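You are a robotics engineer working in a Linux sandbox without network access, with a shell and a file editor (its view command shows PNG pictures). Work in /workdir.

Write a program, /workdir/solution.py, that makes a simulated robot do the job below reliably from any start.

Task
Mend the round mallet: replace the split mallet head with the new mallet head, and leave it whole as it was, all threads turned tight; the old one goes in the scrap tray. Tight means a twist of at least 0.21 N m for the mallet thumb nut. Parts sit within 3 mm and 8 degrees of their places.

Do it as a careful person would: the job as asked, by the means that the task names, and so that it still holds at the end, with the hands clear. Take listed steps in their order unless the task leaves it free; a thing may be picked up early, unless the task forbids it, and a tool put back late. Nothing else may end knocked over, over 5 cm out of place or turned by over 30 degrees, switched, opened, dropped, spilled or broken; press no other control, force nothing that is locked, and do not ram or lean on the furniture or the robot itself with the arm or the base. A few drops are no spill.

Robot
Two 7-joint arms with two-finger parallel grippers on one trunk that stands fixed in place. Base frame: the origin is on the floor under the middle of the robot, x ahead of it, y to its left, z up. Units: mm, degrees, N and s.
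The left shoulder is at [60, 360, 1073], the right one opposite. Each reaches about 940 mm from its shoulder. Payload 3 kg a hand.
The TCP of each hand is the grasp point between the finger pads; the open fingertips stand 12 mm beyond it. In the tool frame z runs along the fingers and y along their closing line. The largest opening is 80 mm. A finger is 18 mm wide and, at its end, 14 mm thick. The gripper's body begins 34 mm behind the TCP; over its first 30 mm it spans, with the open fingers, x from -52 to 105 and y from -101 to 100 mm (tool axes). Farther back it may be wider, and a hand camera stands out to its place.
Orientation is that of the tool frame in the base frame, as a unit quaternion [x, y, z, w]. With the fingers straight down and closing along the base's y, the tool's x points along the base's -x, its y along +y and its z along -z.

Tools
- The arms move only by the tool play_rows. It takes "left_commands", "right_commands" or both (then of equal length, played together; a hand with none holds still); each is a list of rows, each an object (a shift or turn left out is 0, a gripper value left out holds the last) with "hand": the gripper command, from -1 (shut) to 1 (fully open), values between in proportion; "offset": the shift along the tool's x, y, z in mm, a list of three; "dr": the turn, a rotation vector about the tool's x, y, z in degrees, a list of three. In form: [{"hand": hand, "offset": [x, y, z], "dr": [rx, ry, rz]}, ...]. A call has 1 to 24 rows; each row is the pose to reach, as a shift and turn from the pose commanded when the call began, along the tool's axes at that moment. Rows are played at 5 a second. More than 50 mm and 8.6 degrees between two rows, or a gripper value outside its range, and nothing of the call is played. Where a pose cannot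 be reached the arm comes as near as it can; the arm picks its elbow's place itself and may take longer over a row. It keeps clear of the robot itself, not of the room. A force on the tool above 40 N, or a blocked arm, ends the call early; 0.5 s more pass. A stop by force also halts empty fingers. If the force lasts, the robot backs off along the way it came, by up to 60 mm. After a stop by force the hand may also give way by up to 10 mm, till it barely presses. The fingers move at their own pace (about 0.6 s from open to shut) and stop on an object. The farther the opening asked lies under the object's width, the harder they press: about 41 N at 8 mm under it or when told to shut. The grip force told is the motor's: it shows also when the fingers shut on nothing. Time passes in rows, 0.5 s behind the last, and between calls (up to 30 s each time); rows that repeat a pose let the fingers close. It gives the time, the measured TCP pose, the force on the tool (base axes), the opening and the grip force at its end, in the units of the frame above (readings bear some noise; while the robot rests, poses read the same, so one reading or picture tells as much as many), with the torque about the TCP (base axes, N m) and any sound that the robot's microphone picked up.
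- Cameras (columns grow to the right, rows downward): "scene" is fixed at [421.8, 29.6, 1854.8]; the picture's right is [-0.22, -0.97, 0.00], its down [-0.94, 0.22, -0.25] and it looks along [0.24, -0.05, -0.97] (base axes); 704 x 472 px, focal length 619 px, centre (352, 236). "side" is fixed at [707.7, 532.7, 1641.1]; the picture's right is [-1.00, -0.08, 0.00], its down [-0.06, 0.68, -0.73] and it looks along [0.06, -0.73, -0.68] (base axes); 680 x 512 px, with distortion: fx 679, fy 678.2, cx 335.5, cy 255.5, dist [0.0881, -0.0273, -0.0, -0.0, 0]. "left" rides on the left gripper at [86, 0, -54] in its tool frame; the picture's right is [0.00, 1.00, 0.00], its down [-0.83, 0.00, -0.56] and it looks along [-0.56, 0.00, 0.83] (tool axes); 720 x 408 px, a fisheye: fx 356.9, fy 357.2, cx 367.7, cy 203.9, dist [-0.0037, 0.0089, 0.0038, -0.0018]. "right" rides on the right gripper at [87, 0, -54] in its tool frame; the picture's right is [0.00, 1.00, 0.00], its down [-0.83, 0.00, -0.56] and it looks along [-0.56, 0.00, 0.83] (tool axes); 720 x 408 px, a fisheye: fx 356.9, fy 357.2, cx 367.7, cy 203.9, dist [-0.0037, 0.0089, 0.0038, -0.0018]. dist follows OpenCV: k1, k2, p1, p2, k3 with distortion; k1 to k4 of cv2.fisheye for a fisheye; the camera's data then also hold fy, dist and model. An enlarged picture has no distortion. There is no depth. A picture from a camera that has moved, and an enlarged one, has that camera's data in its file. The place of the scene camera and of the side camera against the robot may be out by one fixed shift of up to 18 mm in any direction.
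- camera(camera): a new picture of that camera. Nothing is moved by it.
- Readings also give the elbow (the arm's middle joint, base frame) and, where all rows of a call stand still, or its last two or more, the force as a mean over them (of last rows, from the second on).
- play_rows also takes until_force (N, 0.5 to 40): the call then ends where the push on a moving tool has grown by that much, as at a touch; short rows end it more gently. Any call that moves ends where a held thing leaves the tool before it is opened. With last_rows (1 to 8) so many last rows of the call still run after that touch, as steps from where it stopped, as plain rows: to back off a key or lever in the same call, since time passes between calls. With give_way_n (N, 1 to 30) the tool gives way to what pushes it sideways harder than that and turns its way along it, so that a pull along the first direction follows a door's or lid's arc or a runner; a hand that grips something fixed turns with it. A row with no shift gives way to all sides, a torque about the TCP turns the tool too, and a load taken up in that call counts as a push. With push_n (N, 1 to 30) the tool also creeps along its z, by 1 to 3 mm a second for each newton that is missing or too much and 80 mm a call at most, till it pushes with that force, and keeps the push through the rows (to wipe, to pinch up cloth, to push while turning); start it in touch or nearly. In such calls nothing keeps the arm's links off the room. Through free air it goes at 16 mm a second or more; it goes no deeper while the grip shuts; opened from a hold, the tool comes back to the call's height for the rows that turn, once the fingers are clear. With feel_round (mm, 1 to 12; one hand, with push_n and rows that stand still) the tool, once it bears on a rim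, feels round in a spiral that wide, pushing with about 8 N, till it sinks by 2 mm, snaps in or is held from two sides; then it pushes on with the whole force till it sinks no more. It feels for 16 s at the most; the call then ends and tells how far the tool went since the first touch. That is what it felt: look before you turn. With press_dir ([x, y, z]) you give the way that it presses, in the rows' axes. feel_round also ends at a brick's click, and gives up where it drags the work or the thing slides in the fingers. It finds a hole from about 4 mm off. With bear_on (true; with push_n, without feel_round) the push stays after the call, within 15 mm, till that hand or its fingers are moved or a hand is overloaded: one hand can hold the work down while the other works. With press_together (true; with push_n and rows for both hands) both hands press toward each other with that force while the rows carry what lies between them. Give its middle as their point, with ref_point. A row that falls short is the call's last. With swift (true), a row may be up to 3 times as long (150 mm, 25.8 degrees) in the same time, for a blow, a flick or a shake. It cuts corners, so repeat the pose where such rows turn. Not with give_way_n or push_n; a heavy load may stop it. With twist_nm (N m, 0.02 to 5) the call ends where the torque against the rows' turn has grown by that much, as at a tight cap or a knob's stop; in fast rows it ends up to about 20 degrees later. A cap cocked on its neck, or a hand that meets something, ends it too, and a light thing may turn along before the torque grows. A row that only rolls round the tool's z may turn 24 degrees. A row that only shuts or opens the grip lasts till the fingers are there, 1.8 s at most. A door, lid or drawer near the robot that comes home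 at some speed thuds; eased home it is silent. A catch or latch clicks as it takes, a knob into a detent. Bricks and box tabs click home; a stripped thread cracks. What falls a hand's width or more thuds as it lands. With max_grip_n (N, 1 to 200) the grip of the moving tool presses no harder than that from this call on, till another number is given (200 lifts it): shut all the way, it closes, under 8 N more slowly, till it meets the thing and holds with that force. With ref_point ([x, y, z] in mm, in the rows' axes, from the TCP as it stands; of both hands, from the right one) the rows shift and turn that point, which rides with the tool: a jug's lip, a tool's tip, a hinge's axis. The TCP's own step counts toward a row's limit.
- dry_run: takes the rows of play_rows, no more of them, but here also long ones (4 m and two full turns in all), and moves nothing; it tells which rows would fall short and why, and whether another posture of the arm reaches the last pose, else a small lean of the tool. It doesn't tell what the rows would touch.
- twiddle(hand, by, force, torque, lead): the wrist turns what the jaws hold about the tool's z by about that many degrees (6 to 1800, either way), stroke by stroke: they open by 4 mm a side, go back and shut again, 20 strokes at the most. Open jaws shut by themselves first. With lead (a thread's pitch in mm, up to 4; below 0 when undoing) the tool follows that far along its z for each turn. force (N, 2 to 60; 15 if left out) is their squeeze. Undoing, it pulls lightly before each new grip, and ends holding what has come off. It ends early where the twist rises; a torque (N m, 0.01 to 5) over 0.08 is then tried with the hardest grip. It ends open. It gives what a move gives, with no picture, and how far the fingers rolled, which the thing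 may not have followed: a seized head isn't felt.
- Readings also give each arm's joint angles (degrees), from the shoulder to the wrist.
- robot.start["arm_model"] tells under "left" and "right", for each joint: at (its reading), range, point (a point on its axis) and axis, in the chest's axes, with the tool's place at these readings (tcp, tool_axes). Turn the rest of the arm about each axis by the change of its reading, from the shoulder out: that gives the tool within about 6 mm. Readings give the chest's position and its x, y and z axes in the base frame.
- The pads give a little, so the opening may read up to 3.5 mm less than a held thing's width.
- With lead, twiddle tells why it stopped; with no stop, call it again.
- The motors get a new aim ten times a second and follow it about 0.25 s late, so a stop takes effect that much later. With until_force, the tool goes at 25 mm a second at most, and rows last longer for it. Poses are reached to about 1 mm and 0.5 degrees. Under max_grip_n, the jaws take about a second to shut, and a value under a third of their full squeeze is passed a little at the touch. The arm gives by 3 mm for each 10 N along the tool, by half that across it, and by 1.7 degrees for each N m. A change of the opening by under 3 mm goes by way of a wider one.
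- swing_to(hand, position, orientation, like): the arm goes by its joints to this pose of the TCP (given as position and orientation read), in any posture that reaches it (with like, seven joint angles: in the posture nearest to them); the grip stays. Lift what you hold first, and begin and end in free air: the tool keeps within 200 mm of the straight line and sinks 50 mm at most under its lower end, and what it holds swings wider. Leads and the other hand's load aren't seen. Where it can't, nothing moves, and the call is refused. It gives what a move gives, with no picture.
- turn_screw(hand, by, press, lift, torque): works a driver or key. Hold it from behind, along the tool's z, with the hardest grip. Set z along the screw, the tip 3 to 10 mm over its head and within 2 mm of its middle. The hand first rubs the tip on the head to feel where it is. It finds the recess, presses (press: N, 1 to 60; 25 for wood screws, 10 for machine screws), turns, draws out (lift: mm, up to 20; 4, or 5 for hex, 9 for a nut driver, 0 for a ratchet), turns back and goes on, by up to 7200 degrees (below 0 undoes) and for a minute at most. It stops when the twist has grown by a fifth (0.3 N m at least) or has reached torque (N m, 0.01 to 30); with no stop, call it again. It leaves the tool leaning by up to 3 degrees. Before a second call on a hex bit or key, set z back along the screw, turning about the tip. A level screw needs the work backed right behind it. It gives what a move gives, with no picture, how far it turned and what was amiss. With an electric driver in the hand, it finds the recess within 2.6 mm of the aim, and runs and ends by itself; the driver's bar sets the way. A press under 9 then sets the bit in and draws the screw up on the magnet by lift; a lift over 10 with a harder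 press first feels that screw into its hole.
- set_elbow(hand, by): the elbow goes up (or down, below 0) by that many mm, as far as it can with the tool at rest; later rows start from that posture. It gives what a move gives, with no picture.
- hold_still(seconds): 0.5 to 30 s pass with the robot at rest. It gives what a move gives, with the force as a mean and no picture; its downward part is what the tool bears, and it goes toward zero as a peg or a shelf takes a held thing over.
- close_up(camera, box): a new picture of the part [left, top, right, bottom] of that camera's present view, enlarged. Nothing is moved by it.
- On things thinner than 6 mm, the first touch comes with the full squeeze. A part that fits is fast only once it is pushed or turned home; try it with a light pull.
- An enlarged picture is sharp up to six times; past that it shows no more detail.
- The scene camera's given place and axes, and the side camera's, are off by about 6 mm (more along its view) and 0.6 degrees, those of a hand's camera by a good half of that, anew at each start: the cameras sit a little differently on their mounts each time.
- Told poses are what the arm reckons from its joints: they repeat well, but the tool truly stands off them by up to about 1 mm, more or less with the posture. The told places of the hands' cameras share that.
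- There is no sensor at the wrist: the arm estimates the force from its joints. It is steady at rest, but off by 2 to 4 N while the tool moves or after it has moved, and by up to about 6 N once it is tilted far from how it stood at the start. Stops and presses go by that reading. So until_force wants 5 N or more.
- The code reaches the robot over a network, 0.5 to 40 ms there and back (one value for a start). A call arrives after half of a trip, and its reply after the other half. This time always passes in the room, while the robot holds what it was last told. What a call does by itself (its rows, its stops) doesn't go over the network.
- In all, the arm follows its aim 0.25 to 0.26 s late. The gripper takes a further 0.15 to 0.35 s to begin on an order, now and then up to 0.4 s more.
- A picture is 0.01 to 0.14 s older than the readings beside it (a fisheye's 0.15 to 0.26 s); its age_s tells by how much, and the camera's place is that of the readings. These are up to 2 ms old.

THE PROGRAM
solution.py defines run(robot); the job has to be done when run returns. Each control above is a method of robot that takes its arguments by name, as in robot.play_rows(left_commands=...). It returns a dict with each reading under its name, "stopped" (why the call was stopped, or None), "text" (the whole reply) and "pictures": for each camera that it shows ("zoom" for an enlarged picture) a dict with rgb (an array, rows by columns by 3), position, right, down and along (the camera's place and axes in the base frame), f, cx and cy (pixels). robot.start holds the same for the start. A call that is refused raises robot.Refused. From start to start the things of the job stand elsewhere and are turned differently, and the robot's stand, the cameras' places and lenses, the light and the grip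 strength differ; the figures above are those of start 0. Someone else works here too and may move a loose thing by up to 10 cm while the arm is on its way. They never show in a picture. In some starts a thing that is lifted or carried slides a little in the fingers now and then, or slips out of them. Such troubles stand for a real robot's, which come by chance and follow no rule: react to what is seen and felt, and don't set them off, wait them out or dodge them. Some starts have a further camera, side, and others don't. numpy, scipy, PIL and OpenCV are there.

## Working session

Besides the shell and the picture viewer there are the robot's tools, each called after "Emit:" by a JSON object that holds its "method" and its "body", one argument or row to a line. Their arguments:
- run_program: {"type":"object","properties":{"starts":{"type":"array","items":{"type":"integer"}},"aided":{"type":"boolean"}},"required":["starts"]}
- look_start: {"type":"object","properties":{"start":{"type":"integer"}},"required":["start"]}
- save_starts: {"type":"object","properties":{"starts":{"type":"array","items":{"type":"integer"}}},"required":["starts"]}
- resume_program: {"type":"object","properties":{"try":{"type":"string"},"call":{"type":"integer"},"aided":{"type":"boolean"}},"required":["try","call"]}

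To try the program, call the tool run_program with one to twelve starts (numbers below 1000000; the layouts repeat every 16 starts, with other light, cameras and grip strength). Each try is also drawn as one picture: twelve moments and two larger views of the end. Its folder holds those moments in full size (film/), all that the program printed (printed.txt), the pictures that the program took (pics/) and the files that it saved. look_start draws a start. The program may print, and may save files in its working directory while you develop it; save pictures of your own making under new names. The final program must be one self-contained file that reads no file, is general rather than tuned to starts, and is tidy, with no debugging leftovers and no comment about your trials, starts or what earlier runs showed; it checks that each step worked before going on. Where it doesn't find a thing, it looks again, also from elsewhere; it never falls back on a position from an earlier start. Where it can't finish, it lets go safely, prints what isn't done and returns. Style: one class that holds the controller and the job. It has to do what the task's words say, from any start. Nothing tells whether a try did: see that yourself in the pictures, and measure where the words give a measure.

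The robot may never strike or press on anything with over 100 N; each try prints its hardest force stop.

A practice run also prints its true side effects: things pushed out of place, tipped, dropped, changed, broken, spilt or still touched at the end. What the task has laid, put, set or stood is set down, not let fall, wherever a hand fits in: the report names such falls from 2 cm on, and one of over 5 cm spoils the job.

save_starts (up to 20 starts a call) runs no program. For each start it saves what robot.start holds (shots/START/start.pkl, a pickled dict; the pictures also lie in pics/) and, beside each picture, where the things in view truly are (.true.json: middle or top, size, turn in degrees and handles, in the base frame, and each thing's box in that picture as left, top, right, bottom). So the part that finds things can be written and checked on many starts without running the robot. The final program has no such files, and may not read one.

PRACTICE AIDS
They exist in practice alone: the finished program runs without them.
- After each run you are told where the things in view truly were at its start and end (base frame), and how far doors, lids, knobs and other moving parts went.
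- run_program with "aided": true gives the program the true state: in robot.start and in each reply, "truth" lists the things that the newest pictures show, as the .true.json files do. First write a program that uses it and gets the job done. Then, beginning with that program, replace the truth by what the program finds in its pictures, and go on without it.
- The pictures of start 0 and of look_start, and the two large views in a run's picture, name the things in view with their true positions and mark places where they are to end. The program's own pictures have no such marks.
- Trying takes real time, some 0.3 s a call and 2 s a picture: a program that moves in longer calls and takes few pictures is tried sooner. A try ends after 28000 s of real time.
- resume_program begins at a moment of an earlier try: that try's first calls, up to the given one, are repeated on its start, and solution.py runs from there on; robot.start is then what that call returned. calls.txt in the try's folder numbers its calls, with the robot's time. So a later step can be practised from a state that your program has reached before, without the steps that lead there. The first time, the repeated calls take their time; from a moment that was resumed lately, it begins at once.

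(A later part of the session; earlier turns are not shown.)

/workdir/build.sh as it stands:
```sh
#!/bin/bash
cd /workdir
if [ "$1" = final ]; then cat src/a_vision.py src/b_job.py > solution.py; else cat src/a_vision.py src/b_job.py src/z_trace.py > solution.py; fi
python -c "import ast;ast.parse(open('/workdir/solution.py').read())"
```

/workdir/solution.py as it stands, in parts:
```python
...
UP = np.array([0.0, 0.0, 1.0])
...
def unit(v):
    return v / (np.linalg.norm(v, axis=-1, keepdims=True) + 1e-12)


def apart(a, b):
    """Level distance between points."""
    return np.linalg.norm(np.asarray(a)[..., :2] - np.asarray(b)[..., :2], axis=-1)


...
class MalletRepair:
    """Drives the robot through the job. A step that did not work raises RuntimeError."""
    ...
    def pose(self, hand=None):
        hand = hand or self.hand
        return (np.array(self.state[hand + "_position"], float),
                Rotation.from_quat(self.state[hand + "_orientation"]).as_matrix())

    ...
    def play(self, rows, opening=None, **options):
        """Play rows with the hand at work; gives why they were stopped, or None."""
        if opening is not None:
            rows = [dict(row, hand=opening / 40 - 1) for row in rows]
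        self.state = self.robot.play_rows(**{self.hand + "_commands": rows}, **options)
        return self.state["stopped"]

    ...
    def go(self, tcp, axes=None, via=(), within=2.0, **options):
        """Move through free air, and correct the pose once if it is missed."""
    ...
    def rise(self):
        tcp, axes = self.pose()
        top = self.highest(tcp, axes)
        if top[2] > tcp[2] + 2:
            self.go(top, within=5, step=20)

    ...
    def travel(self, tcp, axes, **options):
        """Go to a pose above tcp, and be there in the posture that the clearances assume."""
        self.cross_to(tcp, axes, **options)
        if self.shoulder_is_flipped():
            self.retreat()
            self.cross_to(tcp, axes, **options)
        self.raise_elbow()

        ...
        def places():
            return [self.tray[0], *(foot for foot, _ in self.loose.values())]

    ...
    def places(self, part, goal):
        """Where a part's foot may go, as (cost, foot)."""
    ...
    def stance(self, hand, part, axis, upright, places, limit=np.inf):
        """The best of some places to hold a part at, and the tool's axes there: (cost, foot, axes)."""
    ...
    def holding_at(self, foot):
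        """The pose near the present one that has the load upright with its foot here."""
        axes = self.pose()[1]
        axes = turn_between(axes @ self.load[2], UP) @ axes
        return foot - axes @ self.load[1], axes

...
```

```bash
cd /workdir; cat > dev/slips.py <<'EOF'
import re,sys,glob,numpy as np
key={'nut':'malnut','washer':'crowas','hoop':'brahoo','split head':'splhea','new head':'newhea'}
for d in sorted(sum((glob.glob(a) for a in sys.argv[1:]),[])):
    try: L=open(d+'/trace.txt').read().split('\n')
    except OSError: continue
    M=[re.search(r'malhan,\[([-\d]+),([-\d]+)',l) for l in L]; M=[m for m in M if m]
    if not M: continue
    M=np.array(M[0].groups(),float); tr=''
    for i,l in enumerate(L):
        if '> transfer' in l: tr=l.split('transfer ')[1]
        if '> recover' in l:
            part=l.split('recover ')[1].strip(); why=[x for x in L[i-4:i] if '!!' in x]
            pos=[re.search(r'\[ *([-\d.]+) +([-\d.]+) +([-\d.]+) *\] F',x) for x in L[i:i+3]]; pos=[p for p in pos if p]
            p=np.array(pos[0].groups(),float) if pos else np.zeros(3)
            land=[re.search(key[part]+r',\[([-\d]+),([-\d]+)\],(\d+),?(\d*)',x) for x in L[i:i+80]]; land=[x for x in land if x]
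            s=''
            if land: q=np.array(land[0].groups()[:2],float); s='lands %3d from mallet, %3d from hand, z%s tilt %s'%(np.linalg.norm(q-M),np.linalg.norm(q-p[:2]),land[0][3],land[0][4] or 0)
            w=why[0].split('!! ')[1].replace("RuntimeError('",'').replace('; the commanded pose is now the measured one','')[:60] if why else ''
            print(d[5:],'%-18s'%tr,'hand %3d from mallet z%d'%(np.linalg.norm(p[:2]-M),p[2]),s,'|',w)
EOF
python dev/slips.py 'runs/011_*' 'runs/014_*' 'runs/019_*' 'runs/02[0457]_*' | grep -v "on purpose\|no hand"
```

```text
011_start0 nut bench          hand 101 from mallet z1110 lands  77 from mallet,  24 from hand, z850 tilt 0 | carry stopped in row 17 (right hand): the held thing left th
011_start0 nut bench          hand  76 from mallet z992 lands  77 from mallet,   1 from hand, z850 tilt 0 | pick stopped in row 5 (right hand): the force on the tool pa
011_start0 nut bench          hand  76 from mallet z991 lands  77 from mallet,   1 from hand, z850 tilt 0 | pick stopped in row 5 (right hand): the force on the tool pa
011_start0 nut bench          hand  76 from mallet z992 lands  77 from mallet,   1 from hand, z850 tilt 0 | pick stopped in row 5 (right hand): the force on the tool pa
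011_start0 nut bench          hand  77 from mallet z992 lands  77 from mallet,   0 from hand, z850 tilt 0 | pick stopped in row 5 (right hand): the force on the tool pa
011_start17 hoop bench         hand   1 from mallet z1038 lands   1 from mallet,   1 from hand, z1024 tilt 0 | pick the hoop sticks to the handle')
011_start17 washer mallet      hand 136 from mallet z876 lands 135 from mallet,   5 from hand, z850 tilt 0 | pick the fingers met something on their way down')
011_start23 hoop bench         hand   1 from mallet z1038 lands   0 from mallet,   1 from hand, z1024 tilt 0 | pick the hoop sticks to the handle')
011_start23 washer mallet      hand 142 from mallet z863 lands 133 from mallet,  80 from hand, z850 tilt 0 | pick the fingers did not get the washer')
011_start24 nut bench          hand 119 from mallet z1109 lands 129 from mallet,  17 from hand, z850 tilt 180 | carry stopped in row 20 (right hand): the held thing left th
011_start24 nut bench          hand 130 from mallet z1109 lands 129 from mallet,   1 from hand, z850 tilt 180 | pick the nut is not where it was')
011_start24 nut bench          hand 131 from mallet z1110 lands 129 from mallet,   2 from hand, z850 tilt 180 | pick the nut is not where it was')
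011_start24 nut bench          hand 131 from mallet z1110 lands 129 from mallet,   2 from hand, z850 tilt 180 | pick the nut is not where it was')
011_start24 nut bench          hand 131 from mallet z1110 lands 129 from mallet,   2 from hand, z850 tilt 180 | pick the nut is not where it was')
011_start26 washer bench       hand 322 from mallet z907 lands 322 from mallet,   0 from hand, z850 tilt 0 | set_down the washer does not stand where it was put')
011_start26 washer bench       hand 320 from mallet z1110 lands 322 from mallet,   2 from hand, z850 tilt 0 | pick the washer is not where it was')
011_start26 washer bench       hand 322 from mallet z1111 lands 322 from mallet,   2 from hand, z850 tilt 0 | pick the washer is not where it was')
011_start26 washer bench       hand 320 from mallet z1111 lands 322 from mallet,   2 from hand, z850 tilt 0 | pick the washer is not where it was')
011_start26 washer bench       hand 320 from mallet z1111 lands 322 from mallet,   2 from hand, z850 tilt 0 | pick the washer is not where it was')
011_start28 hoop bench         hand   0 from mallet z1038 lands   0 from mallet,   0 from hand, z1024 tilt 0 | pick the hoop sticks to the handle')
014_start1 washer bench       hand 509 from mallet z1251 lands   0 from mallet, 509 from hand, z1038 tilt 0 | pick the washer is not where it was')
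014_start1 washer bench       hand 508 from mallet z1253 lands   0 from mallet, 508 from hand, z1038 tilt 0 | pick the washer is not where it was')
014_start24 nut bench          hand 210 from mallet z1111 lands 183 from mallet,  27 from hand, z850 tilt 0 | carry stopped in row 8 (right hand): the held thing left the
014_start24 split head tray    hand 620 from mallet z0 lands 401 from mallet, 746 from hand, z895 tilt 0 | carry the split head cannot be brought to the tray')
014_start24 split head tray    hand 620 from mallet z0 lands 393 from mallet, 750 from hand, z850 tilt 0 | carry the split head cannot be brought to the tray')
014_start24 split head tray    hand 400 from mallet z1028 lands 393 from mallet,  12 from hand, z850 tilt 0 | set_down stopped in row 9 (left hand): the held thing left t
019_start10 nut bench          hand 186 from mallet z907 lands 186 from mallet,   0 from hand, z850 tilt 180 | 
019_start10 nut bench          hand 145 from mallet z1110 lands 148 from mallet,  19 from hand, z850 tilt 180 | carry stopped in row 12 (left hand): the held thing left the
019_start10 washer bench       hand 134 from mallet z864 lands 133 from mallet,   1 from hand, z850 tilt 180 | 
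019_start12 nut bench          hand 144 from mallet z865 lands 147 from mallet,   2 from hand, z850 tilt 180 | 
019_start12 washer bench       hand 245 from mallet z864 lands 245 from mallet,   0 from hand, z850 tilt 180 | 
019_start12 hoop bench         hand 190 from mallet z864 lands 190 from mallet,   0 from hand, z850 tilt 180 | 
019_start12 split head tray    hand 189 from mallet z924 lands 263 from mallet,  73 from hand, z850 tilt 0 | 
019_start12 new head mallet    hand 385 from mallet z924 lands 393 from mallet,  31 from hand, z850 tilt 0 | 
019_start15 nut bench          hand 304 from mallet z864 lands 304 from mallet,   0 from hand, z850 tilt 180 | 
019_start15 washer bench       hand 358 from mallet z863 lands 357 from mallet,   1 from hand, z850 tilt 180 | 
019_start15 washer bench       hand 363 from mallet z905 lands 308 from mallet,  96 from hand, z850 tilt 180 | pick the washer is not where it was')
019_start15 hoop bench         hand 155 from mallet z863 lands 156 from mallet,   1 from hand, z850 tilt 180 | 
019_start15 hoop bench         hand 357 from mallet z897 lands 357 from mallet,   2 from hand, z850 tilt 0 | set_down stopped in row 2 (left hand): the held thing left t
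019_start15 hoop bench         hand 358 from mallet z1109 lands 360 from mallet,   1 from hand, z850 tilt 0 | set_down stopped in row 1 (left hand): the held thing left t
019_start15 split head tray    hand 415 from mallet z923 lands 484 from mallet,  73 from hand, z850 tilt 0 | 
019_start15 new head mallet    hand 414 from mallet z923 lands 478 from mallet,  75 from hand, z850 tilt 0 | 
019_start2 nut bench          hand 370 from mallet z864 lands 370 from mallet,   0 from hand, z850 tilt 180 | 
019_start2 washer bench       hand 368 from mallet z865 lands 369 from mallet,   0 from hand, z850 tilt 180 | 
019_start2 hoop bench         hand 155 from mallet z864 lands 155 from mallet,   0 from hand, z850 tilt 180 | 
019_start2 split head tray    hand 158 from mallet z924 lands 223 from mallet,  72 from hand, z850 tilt 0 | 
019_start2 new head mallet    hand 120 from mallet z924 lands  97 from mallet,  31 from hand, z850 tilt 0 | 
020_start101 hoop bench         hand 358 from mallet z1109 lands 357 from mallet,   0 from hand, z850 tilt 0 | set_down stopped in row 1 (left hand): the held thing left t
020_start103 hoop bench         hand 308 from mallet z1109 lands 184 from mallet, 123 from hand, z850 tilt 0 | carry stopped in row 11 (left hand): the held thing left the
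020_start104 new head mallet    hand 147 from mallet z965 lands 133 from mallet,  72 from hand, z850 tilt 0 | pick the new head is not where it was')
020_start105 split head tray    hand   0 from mallet z1159 lands   1 from mallet,   1 from hand, z966 tilt 0 | carry stopped in row 6 (left hand): the held thing left the 
020_start105 nut mallet         hand 133 from mallet z1007 lands 124 from mallet,  47 from hand, z850 tilt 180 | carry stopped in row 9 (right hand): the held thing left the
020_start106 hoop mallet        hand 370 from mallet z906 lands 285 from mallet,  87 from hand, z850 tilt 0 | pick the hoop is not where it was')
020_start109 nut bench          hand 134 from mallet z1110 lands 134 from mallet,   0 from hand, z850 tilt 0 | set_down stopped in row 1 (right hand): the held thing left 
020_start109 nut mallet         hand   0 from mallet z1111 lands   0 from mallet,   0 from hand, z1055 tilt 0 | tighten the nut does not sit on the washer')
020_start110 hoop mallet        hand 391 from mallet z906 lands 440 from mallet,  80 from hand, z850 tilt 0 | pick the hoop is not where it was')
024_start103 washer bench       hand 145 from mallet z909 lands 144 from mallet,   1 from hand, z850 tilt 0 | set_down stopped in row 12 (left hand): the held thing left 
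024_start103 washer bench       hand 145 from mallet z1111 lands 144 from mallet,   1 from hand, z850 tilt 0 | carry stopped in row 14 (left hand): the held thing left the
024_start103 washer bench       hand 145 from mallet z1049 lands 143 from mallet,   1 from hand, z850 tilt 0 | carry stopped in row 12 (left hand): the held thing left the
024_start104 nut mallet         hand 132 from mallet z905 lands 209 from mallet,  87 from hand, z850 tilt 0 | pick the nut is not where it was')
024_start107 hoop mallet        hand 303 from mallet z907 lands 285 from mallet,  76 from hand, z850 tilt 0 | pick the hoop is not where it was')
024_start109 hoop mallet        hand 199 from mallet z1049 lands 203 from mallet,   4 from hand, z850 tilt 0 | carry stopped in row 12 (left hand): the held thing left the
027_start108 nut bench          hand 142 from mallet z907 lands 148 from mallet,   8 from hand, z850 tilt 0 | set_down stopped in row 12 (right hand): the held thing left
027_start108 nut bench          hand 148 from mallet z988 lands 146 from mallet,   3 from hand, z850 tilt 0 | carry stopped in row 8 (right hand): the held thing left the
```

```bash
cd /workdir; cat > src/y_near.py <<'EOF'

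# ---- development: let parts fall near the mallet
_dropped = set(); _rng = [None]
_ca = MalletRepair.carry
def _ca2(self, goal):
    part, foot, upright = self.load
    if _rng[0] is None: _rng[0] = np.random.default_rng(int(abs(self.first_pose["left"][0] @ [7, 13, 29]) * 10) + _SEED)
    rng = _rng[0]; key = (part, goal == "mallet")
    if key in _dropped or rng.random() > _SHARE.get(part, 0.5):
        _dropped.add(key); return _ca(self, goal)
    _dropped.add(key)
    _, place, axes = self.stance(self.hand, part, UP, upright, self.places(part, goal))
    self.rise(); tcp, now = self.pose()
    other = tcp if goal == "mallet" else place
    way = unit((other - self.collar) * [1, 1, 0])
    if apart(other, self.collar) < 20: way = np.array([0, np.sign(self.shoulder[self.hand][1]), 0.0])
    over = self.holding_at(np.append(self.collar[:2], (tcp + now @ foot)[2]))[0]
    kind = rng.choice(["still", "move"], p=[0.35, 0.65])
    if kind == "still":
        if goal == "mallet": self.travel(place - axes @ foot, axes)
        self.go(self.pose()[0] + np.append(rng.normal(0, 1.2, 2), 0)); self.play([{}, {}, {}], 80)
    else:
        if goal == "mallet":
            self.travel(over + 144 * way, now); k = rng.integers(0, 3); way = -way
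        else:
            k = -1
        R = self.pose()[1]; d = rng.uniform(0, 0.35)
        rows = [{}] * 2 + [{"offset": (36 * min(i + 1, 4) * way @ R).tolist()} for i in range(6)]
        k = 2 + k + (rng.integers(0, 2) if k < 0 else 0)
        self.play([dict(r, hand=1.0) if i >= k else r for i, r in enumerate(rows)])
    self.play([{}, {}, {}, {}, {}], 80)
    self.robot.camera(camera=self.hand); T = {x["name"]: x for x in self.robot.truth}
    self.robot.camera(camera="scene"); T.update({x["name"]: x for x in self.robot.truth})
    t = [x for n, x in T.items() if all(w in n for w in part.split())]
    print("DROP", part, goal, kind, "call", self.robot.calls, *(("r %.0f z %.0f tilt %s" % (apart(t[0]["centre"], self.collar), t[0]["centre"][2] - 850, t[0]["tilt"]),) if t else ()))
    raise RuntimeError("drop")
MalletRepair.carry = _ca2
_SEED = 0; _SHARE = {"nut": 0.45, "washer": 0.6, "hoop": 0.7, "split head": 0.7, "new head": 1}
EOF
./build.sh; cat src/y_near.py >> solution.py
```

```text
(no output)
```

Emit:
{"method": "run_program", "body": {
  "starts": [112,113,114,115,116,117,118,119,120,121,122,123],
  "aided": true
}}

```text
start 112: the program ran to its end; ended at 433 s after 246 calls; force stops 0; side effects: mallet head on the floor; picture: runs/028_start112/film.png
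truly, at the start (base frame, mm): new mallet head middle [644.0, 53.0, 886.0], turned 139.0 degrees; brass hoop middle [615.0, -80.0, 1031.0], turned -90.0 degrees; crown washer middle [615.0, -80.0, 1044.0], turned -90.0 degrees; mallet thumb nut middle [615.0, -80.0, 1057.0], turned -90.0 degrees; split mallet head middle [615.0, -80.0, 1002.0], turned -90.0 degrees; mallet scrap top [738.0, -103.0, 854.0], turned -140.0 degrees; mallet handle middle [615.0, -80.0, 961.0], turned -90.0 degrees
truly, at the end (base frame, mm): new mallet head middle [673.0, 238.0, 28.0], turned -150.0 degrees; brass hoop middle [802.0, 265.0, 857.0], turned -58.0 degrees; crown washer middle [626.0, 290.0, 856.0], turned -59.0 degrees; mallet thumb nut middle [626.0, -234.0, 857.0], turned 163.0 degrees; split mallet head middle [736.0, -100.0, 890.0], turned 9.0 degrees; mallet scrap top [738.0, -103.0, 854.0], turned -140.0 degrees
DROP washer bench move call 91 r 2 z 194 tilt 0
Trying again: drop.
Trying again: no hand can get at the washer.
DROP hoop bench still call 160 r 2 z 181 tilt 0
Trying again: drop.
DROP new head mallet move call 220 r 739 z 28 tilt 82
Trying again: drop.
Stopped: the new head is nowhere to be seen. Not done: put the new head on, put the hoop on, put the washer on, screw the nut tight, check the tray.

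start 113: the program ran to its end; ended at 405 s after 260 calls; force stops 0; side effects: mallet head old was dropped, not set down; picture: runs/028_start113/film.png
truly, at the start (base frame, mm): new mallet head middle [732.0, 90.0, 886.0], turned 161.0 degrees; brass hoop middle [665.0, -80.0, 1031.0], turned -90.0 degrees; crown washer middle [665.0, -80.0, 1044.0], turned -90.0 degrees; mallet thumb nut middle [665.0, -80.0, 1057.0], turned -90.0 degrees; split mallet head middle [665.0, -80.0, 1002.0], turned -90.0 degrees; mallet scrap top [867.0, -65.0, 854.0], turned 91.0 degrees; mallet handle middle [665.0, -80.0, 961.0], turned -90.0 degrees
truly, at the end (base frame, mm): new mallet head middle [732.0, 90.0, 886.0], turned 161.0 degrees; brass hoop middle [674.0, 290.0, 857.0], turned -76.0 degrees; crown washer middle [676.0, -212.0, 856.0], turned -55.0 degrees; mallet thumb nut middle [775.0, -211.0, 857.0], turned 106.0 degrees; split mallet head middle [965.0, -83.0, 886.0], turned -96.0 degrees; mallet scrap top [859.0, -64.0, 854.0], turned 90.0 degrees
DROP washer bench still call 82 r 2 z 194 tilt 0
Trying again: drop.
DROP hoop bench still call 128 r 1 z 181 tilt 0
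Trying again: drop.
DROP split head tray move call 165 r 300 z 36 tilt 0
Trying again: drop.
Trying again: no hand can get at the split head.
Trying again: no hand can get at the split head.
Trying again: no hand can get at the split head.
Trying again: no hand can get at the split head.
Stopped: no hand can get at the split head. Not done: put the split head in the tray, put the new head on, put the hoop on, put the washer on, screw the nut tight, check the tray.

start 114: the program ran to its end; ended at 433 s after 269 calls; force stops 0; side effects: mallet head old was dropped, not set down; picture: runs/028_start114/film.png
truly, at the start (base frame, mm): new mallet head middle [745.0, 4.0, 886.0], turned -178.0 degrees; brass hoop middle [615.0, -130.0, 1031.0], turned -90.0 degrees; crown washer middle [615.0, -130.0, 1044.0], turned -90.0 degrees; mallet thumb nut middle [615.0, -130.0, 1057.0], turned -90.0 degrees; split mallet head middle [615.0, -130.0, 1002.0], turned -90.0 degrees; mallet scrap top [830.0, -253.0, 854.0], turned -90.0 degrees; mallet handle middle [615.0, -130.0, 961.0], turned -90.0 degrees
truly, at the end (base frame, mm): new mallet head middle [745.0, 4.0, 886.0], turned -178.0 degrees; brass hoop middle [825.0, 215.0, 857.0], turned -59.0 degrees; crown washer middle [624.0, 241.0, 856.0], turned 154.0 degrees; mallet thumb nut middle [675.0, -260.0, 857.0], turned 150.0 degrees; split mallet head middle [615.0, -130.0, 1002.0], turned -86.0 degrees; mallet scrap top [830.0, -253.0, 854.0], turned -90.0 degrees
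DROP washer bench move call 79 r 222 z 6 tilt 0
Trying again: drop.
DROP hoop bench still call 134 r 1 z 181 tilt 0
Trying again: drop.
DROP split head tray move call 172 r 0 z 152 tilt 0
Trying again: drop.
Trying again: no hand can get at the split head.
Trying again: no hand can get at the split head.
Trying again: no hand can get at the split head.
Trying again: no hand can get at the split head.
Stopped: no hand can get at the split head. Not done: put the split head in the tray, put the new head on, put the hoop on, put the washer on, screw the nut tight, check the tray.

start 115: the program ran to its end; ended at 313 s after 162 calls; force stops 0; side effects: none; picture: runs/028_start115/film.png
truly, at the start (base frame, mm): new mallet head middle [663.0, 101.0, 886.0], turned -48.0 degrees; brass hoop middle [565.0, -30.0, 1031.0], turned -90.0 degrees; crown washer middle [565.0, -30.0, 1044.0], turned -90.0 degrees; mallet thumb nut middle [565.0, -30.0, 1057.0], turned -90.0 degrees; split mallet head middle [565.0, -30.0, 1002.0], turned -90.0 degrees; mallet scrap top [718.0, -74.0, 854.0], turned 173.0 degrees; mallet handle middle [565.0, -30.0, 961.0], turned -90.0 degrees; scrap tray middle [718.0, -74.0, 865.0], turned 173.0 degrees
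truly, at the end (base frame, mm): new mallet head middle [663.0, 101.0, 886.0], turned -48.0 degrees; brass hoop middle [565.0, -30.0, 1031.0], turned -89.0 degrees; crown washer middle [575.0, 340.0, 856.0], turned -53.0 degrees; mallet thumb nut middle [800.0, 240.0, 857.0], turned 137.0 degrees; split mallet head middle [565.0, -30.0, 1002.0], turned -89.0 degrees; mallet scrap top [718.0, -74.0, 854.0], turned 173.0 degrees
DROP nut bench still call 60 r 108 z 7 tilt 180
Trying again: drop.
DROP hoop bench move call 143 r 1 z 181 tilt 0
Trying again: drop.
Stopped: the hoop is nowhere to be seen. Not done: take the hoop off, put the split head in the tray, put the new head on, put the hoop on, put the washer on, screw the nut tight, check the tray.

start 116: the program ran to its end; ended at 323 s after 177 calls; force stops 0; side effects: mallet nut on the floor; picture: runs/028_start116/film.png
truly, at the start (base frame, mm): new mallet head middle [556.0, -28.0, 886.0], turned 84.0 degrees; brass hoop middle [565.0, -130.0, 1031.0], turned -90.0 degrees; crown washer middle [565.0, -130.0, 1044.0], turned -90.0 degrees; mallet thumb nut middle [565.0, -130.0, 1057.0], turned -90.0 degrees; split mallet head middle [565.0, -130.0, 1002.0], turned -90.0 degrees; mallet scrap top [753.0, -128.0, 854.0], turned 140.0 degrees; mallet handle middle [565.0, -130.0, 961.0], turned -90.0 degrees
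truly, at the end (base frame, mm): new mallet head middle [556.0, -28.0, 886.0], turned 84.0 degrees; brass hoop middle [565.0, -130.0, 1031.0], turned -89.0 degrees; crown washer middle [565.0, -130.0, 1044.0], turned -90.0 degrees; mallet thumb nut middle [-465.0, -1277.0, 7.0], turned -165.0 degrees; split mallet head middle [565.0, -130.0, 1002.0], turned -89.0 degrees; mallet scrap top [753.0, -128.0, 854.0], turned 140.0 degrees
DROP nut bench move call 59 r 70 z 9 tilt 15
Trying again: drop.
Trying again: stopped in row 5 (right hand): the held thing left the tool; the commanded pose is now the measured one.
Trying again: the nut is not where it was.
Trying again: the nut is not where it was.
Trying again: no hand can get at the nut.
Stopped: the nut is not where it was. Not done: take the nut off, take the washer off, take the hoop off, put the split head in the tray, put the new head on, put the hoop on, put the washer on, screw the nut tight, check the tray.

start 117: the program ran to its end; ended at 482 s after 292 calls; force stops 0; side effects: none; picture: runs/028_start117/film.png
truly, at the start (base frame, mm): new mallet head middle [579.0, 108.0, 886.0], turned 167.0 degrees; brass hoop middle [565.0, -30.0, 1031.0], turned -90.0 degrees; crown washer middle [565.0, -30.0, 1044.0], turned -90.0 degrees; mallet thumb nut middle [565.0, -30.0, 1057.0], turned -90.0 degrees; split mallet head middle [565.0, -30.0, 1002.0], turned -90.0 degrees; mallet scrap top [693.0, -73.0, 854.0], turned 7.0 degrees; mallet handle middle [565.0, -30.0, 961.0], turned -90.0 degrees
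truly, at the end (base frame, mm): new mallet head middle [572.0, 64.0, 878.0], turned 179.0 degrees; brass hoop middle [802.0, 265.0, 857.0], turned -59.0 degrees; crown washer middle [752.0, 140.0, 856.0], turned -84.0 degrees; mallet thumb nut middle [550.0, -184.0, 857.0], turned 118.0 degrees; split mallet head middle [697.0, -75.0, 890.0], turned -83.0 degrees; mallet scrap top [693.0, -73.0, 854.0], turned 7.0 degrees
DROP new head mallet move call 148 r 96 z 28 tilt 88
Trying again: drop.
Trying again: no hand can get at the new head.
Trying again: no hand can get at the new head.
Trying again: the new head is not where it was.
Trying again: no hand can get at the new head.
Stopped: no hand can get at the new head. Not done: put the new head on, put the hoop on, put the washer on, screw the nut tight, check the tray.

start 118: the program ran to its end; ended at 357 s after 211 calls; force stops 0; side effects: none; picture: runs/028_start118/film.png
truly, at the start (base frame, mm): new mallet head middle [786.0, 8.0, 886.0], turned -168.0 degrees; brass hoop middle [615.0, -130.0, 1031.0], turned -90.0 degrees; crown washer middle [615.0, -130.0, 1044.0], turned -90.0 degrees; mallet thumb nut middle [615.0, -130.0, 1057.0], turned -90.0 degrees; split mallet head middle [615.0, -130.0, 1002.0], turned -90.0 degrees; mallet scrap top [830.0, -253.0, 854.0], turned -90.0 degrees; mallet handle middle [615.0, -130.0, 961.0], turned -90.0 degrees
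truly, at the end (base frame, mm): new mallet head middle [793.0, 568.0, 878.0], turned -77.0 degrees; brass hoop middle [600.0, 140.0, 857.0], turned -69.0 degrees; crown washer middle [625.0, 39.0, 856.0], turned -107.0 degrees; mallet thumb nut middle [625.0, -261.0, 857.0], turned 153.0 degrees; split mallet head middle [836.0, -251.0, 890.0], turned -118.0 degrees; mallet scrap top [830.0, -253.0, 854.0], turned -90.0 degrees
DROP hoop bench still call 99 r 1 z 181 tilt 0
Trying again: drop.
DROP new head mallet move call 152 r 452 z 28 tilt 85
Trying again: drop.
Trying again: no hand can get at the new head.
Trying again: no hand can get at the new head.
Trying again: no hand can get at the new head.
Trying again: no hand can get at the new head.
Stopped: no hand can get at the new head. Not done: put the new head on, put the hoop on, put the washer on, screw the nut tight, check the tray.

start 119: the program ran to its end; ended at 327 s after 179 calls; force stops 0; side effects: mallet head on the floor; picture: runs/028_start119/film.png
truly, at the start (base frame, mm): new mallet head middle [681.0, -131.0, 886.0], turned 133.0 degrees; brass hoop middle [565.0, -30.0, 1031.0], turned -90.0 degrees; crown washer middle [565.0, -30.0, 1044.0], turned -90.0 degrees; mallet thumb nut middle [565.0, -30.0, 1057.0], turned -90.0 degrees; split mallet head middle [565.0, -30.0, 1002.0], turned -90.0 degrees; mallet scrap top [789.0, 105.0, 854.0], turned 13.0 degrees; mallet handle middle [565.0, -30.0, 961.0], turned -90.0 degrees
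truly, at the end (base frame, mm): new mallet head middle [-92.0, -348.0, 28.0], turned 110.0 degrees; brass hoop middle [576.0, 366.0, 857.0], turned -50.0 degrees; crown washer middle [601.0, 117.0, 856.0], turned -105.0 degrees; mallet thumb nut middle [550.0, -186.0, 857.0], turned 35.0 degrees; split mallet head middle [793.0, 113.0, 890.0], turned -41.0 degrees; mallet scrap top [789.0, 105.0, 854.0], turned 13.0 degrees
truly, parts that move: right side bench drawer slides from 0 (shut) to 385 (open) mm: 0 at the start, 0 to 0 on the way, 0 at the end
DROP new head mallet move call 155 r 470 z -794 tilt 143
Trying again: drop.
Stopped: the new head is nowhere to be seen. Not done: put the new head on, put the hoop on, put the washer on, screw the nut tight, check the tray.

start 120: the program ran to its end; ended at 340 s after 202 calls; force stops 0; side effects: none; picture: runs/028_start120/film.png
truly, at the start (base frame, mm): new mallet head middle [686.0, 48.0, 886.0], turned -82.0 degrees; brass hoop middle [615.0, -80.0, 1031.0], turned -90.0 degrees; crown washer middle [615.0, -80.0, 1044.0], turned -90.0 degrees; mallet thumb nut middle [615.0, -80.0, 1057.0], turned -90.0 degrees; split mallet head middle [615.0, -80.0, 1002.0], turned -90.0 degrees; mallet scrap top [826.0, -81.0, 854.0], turned 20.0 degrees; mallet handle middle [615.0, -80.0, 961.0], turned -90.0 degrees
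truly, at the end (base frame, mm): new mallet head middle [686.0, 48.0, 886.0], turned -82.0 degrees; brass hoop middle [615.0, -80.0, 1031.0], turned -89.0 degrees; crown washer middle [800.0, 240.0, 856.0], turned -60.0 degrees; mallet thumb nut middle [676.0, -210.0, 857.0], turned -139.0 degrees; split mallet head middle [615.0, -80.0, 1002.0], turned -89.0 degrees; mallet scrap top [826.0, -81.0, 854.0], turned 20.0 degrees
DROP washer bench move call 94 r 1 z 194 tilt 0
Trying again: drop.
Trying again: no hand can get at the washer.
Trying again: no hand can get at the washer.
DROP hoop bench move call 184 r 0 z 181 tilt 0
Trying again: drop.
Stopped: the hoop is nowhere to be seen. Not done: take the hoop off, put the split head in the tray, put the new head on, put the hoop on, put the washer on, screw the nut tight, check the tray.

start 121: the program ran to its end; ended at 555 s after 357 calls; force stops 0; side effects: mallet head old was dropped, not set down; picture: runs/028_start121/film.png
truly, at the start (base frame, mm): new mallet head middle [732.0, 135.0, 886.0], turned 167.0 degrees; brass hoop middle [565.0, -30.0, 1031.0], turned -90.0 degrees; crown washer middle [565.0, -30.0, 1044.0], turned -90.0 degrees; mallet thumb nut middle [565.0, -30.0, 1057.0], turned -90.0 degrees; split mallet head middle [565.0, -30.0, 1002.0], turned -90.0 degrees; mallet scrap top [694.0, -30.0, 854.0], turned -156.0 degrees; mallet handle middle [565.0, -30.0, 961.0], turned -90.0 degrees
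truly, at the end (base frame, mm): new mallet head middle [732.0, 135.0, 886.0], turned 167.0 degrees; brass hoop middle [801.0, 289.0, 857.0], turned -57.0 degrees; crown washer middle [575.0, 339.0, 856.0], turned -49.0 degrees; mallet thumb nut middle [575.0, 114.0, 857.0], turned 136.0 degrees; split mallet head middle [800.0, -61.0, 878.0], turned -11.0 degrees; mallet scrap top [689.0, -34.0, 854.0], turned -157.0 degrees
DROP nut bench move call 63 r 65 z 7 tilt 180
Trying again: drop.
DROP washer bench move call 127 r 1 z 194 tilt 0
Trying again: drop.
Trying again: no hand can get at the washer.
Trying again: no hand can get at the washer.
DROP hoop bench still call 206 r 2 z 181 tilt 0
Trying again: drop.
DROP split head tray move call 244 r 237 z 28 tilt 85
Trying again: drop.
Trying again: no hand can get at the split head.
Trying again: no hand can get at the split head.
Trying again: no hand can get at the split head.
Trying again: no hand can get at the split head.
Stopped: no hand can get at the split head. Not done: put the split head in the tray, put the new head on, put the hoop on, put the washer on, screw the nut tight, check the tray.

start 122: the program ran to its end; ended at 535 s after 292 calls; force stops 0; side effects: mallet head on the floor; mallet head was dropped, not set down; mallet ring was dropped, not set down; mallet hoop was dropped, not set down; mallet nut was dropped, not set down; picture: runs/028_start122/film.png
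truly, at the start (base frame, mm): new mallet head middle [639.0, 42.0, 886.0], turned 105.0 degrees; brass hoop middle [565.0, 20.0, 1031.0], turned -90.0 degrees; crown washer middle [565.0, 20.0, 1044.0], turned -90.0 degrees; mallet thumb nut middle [565.0, 20.0, 1057.0], turned -90.0 degrees; split mallet head middle [565.0, 20.0, 1002.0], turned -90.0 degrees; mallet scrap top [765.0, 72.0, 854.0], turned -8.0 degrees; large carving blank middle [980.0, 220.0, 1470.0], turned 111.0 degrees; broad carving blank middle [980.0, 360.0, 1460.0], turned 104.0 degrees; mallet handle middle [565.0, 20.0, 961.0], turned -90.0 degrees
truly, at the end (base frame, mm): new mallet head middle [1000.0, -518.0, 28.0], turned -40.0 degrees; brass hoop middle [801.0, 340.0, 857.0], turned -57.0 degrees; crown washer middle [575.0, 390.0, 856.0], turned -96.0 degrees; mallet thumb nut middle [575.0, 164.0, 857.0], turned 130.0 degrees; split mallet head middle [789.0, 90.0, 890.0], turned -35.0 degrees; mallet scrap top [765.0, 71.0, 854.0], turned -9.0 degrees
truly, parts that move: right side bench drawer slides from 0 (shut) to 385 (open) mm: 0 at the start, 0 to 0 on the way, 0 at the end
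DROP nut bench still call 63 r 108 z 7 tilt 0
Trying again: drop.
DROP washer bench move call 99 r 103 z 6 tilt 0
Trying again: drop.
Trying again: stopped in row 1 (left hand): the held thing left the tool; the commanded pose is now the measured one.
Trying again: stopped in row 9 (left hand): the held thing left the tool; the commanded pose is now the measured one.
DROP split head tray still call 188 r 1 z 152 tilt 0
Trying again: drop.
DROP new head mallet move call 222 r 182 z 40 tilt 180
Trying again: drop.
Trying again: the new head is not in the fingers as it should be.
Stopped: the new head is nowhere to be seen. Not done: put the new head on, put the hoop on, put the washer on, screw the nut tight, check the tray.

start 123: the program ran to its end; ended at 234 s after 135 calls; force stops 0; side effects: none; picture: runs/028_start123/film.png
truly, at the start (base frame, mm): new mallet head middle [738.0, 135.0, 886.0], turned 121.0 degrees; brass hoop middle [615.0, 20.0, 1031.0], turned -90.0 degrees; crown washer middle [615.0, 20.0, 1044.0], turned -90.0 degrees; mallet thumb nut middle [615.0, 20.0, 1057.0], turned -90.0 degrees; split mallet head middle [615.0, 20.0, 1002.0], turned -90.0 degrees; mallet scrap top [763.0, -26.0, 854.0], turned 84.0 degrees; mallet handle middle [615.0, 20.0, 961.0], turned -90.0 degrees
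truly, at the end (base frame, mm): new mallet head middle [738.0, 135.0, 886.0], turned 121.0 degrees; brass hoop middle [615.0, 20.0, 1031.0], turned -89.0 degrees; crown washer middle [801.0, 364.0, 856.0], turned -61.0 degrees; mallet thumb nut middle [626.0, 389.0, 857.0], turned -171.0 degrees; split mallet head middle [615.0, 19.0, 1002.0], turned -89.0 degrees; mallet scrap top [763.0, -26.0, 854.0], turned 84.0 degrees
Trying again: stopped in row 4 (left hand): the held thing left the tool; the commanded pose is now the measured one.
DROP hoop bench move call 115 r 1 z 181 tilt 0
Trying again: drop.
Stopped: the hoop is nowhere to be seen. Not done: take the hoop off, put the split head in the tray, put the new head on, put the hoop on, put the washer on, screw the nut tight, check the tray.
```

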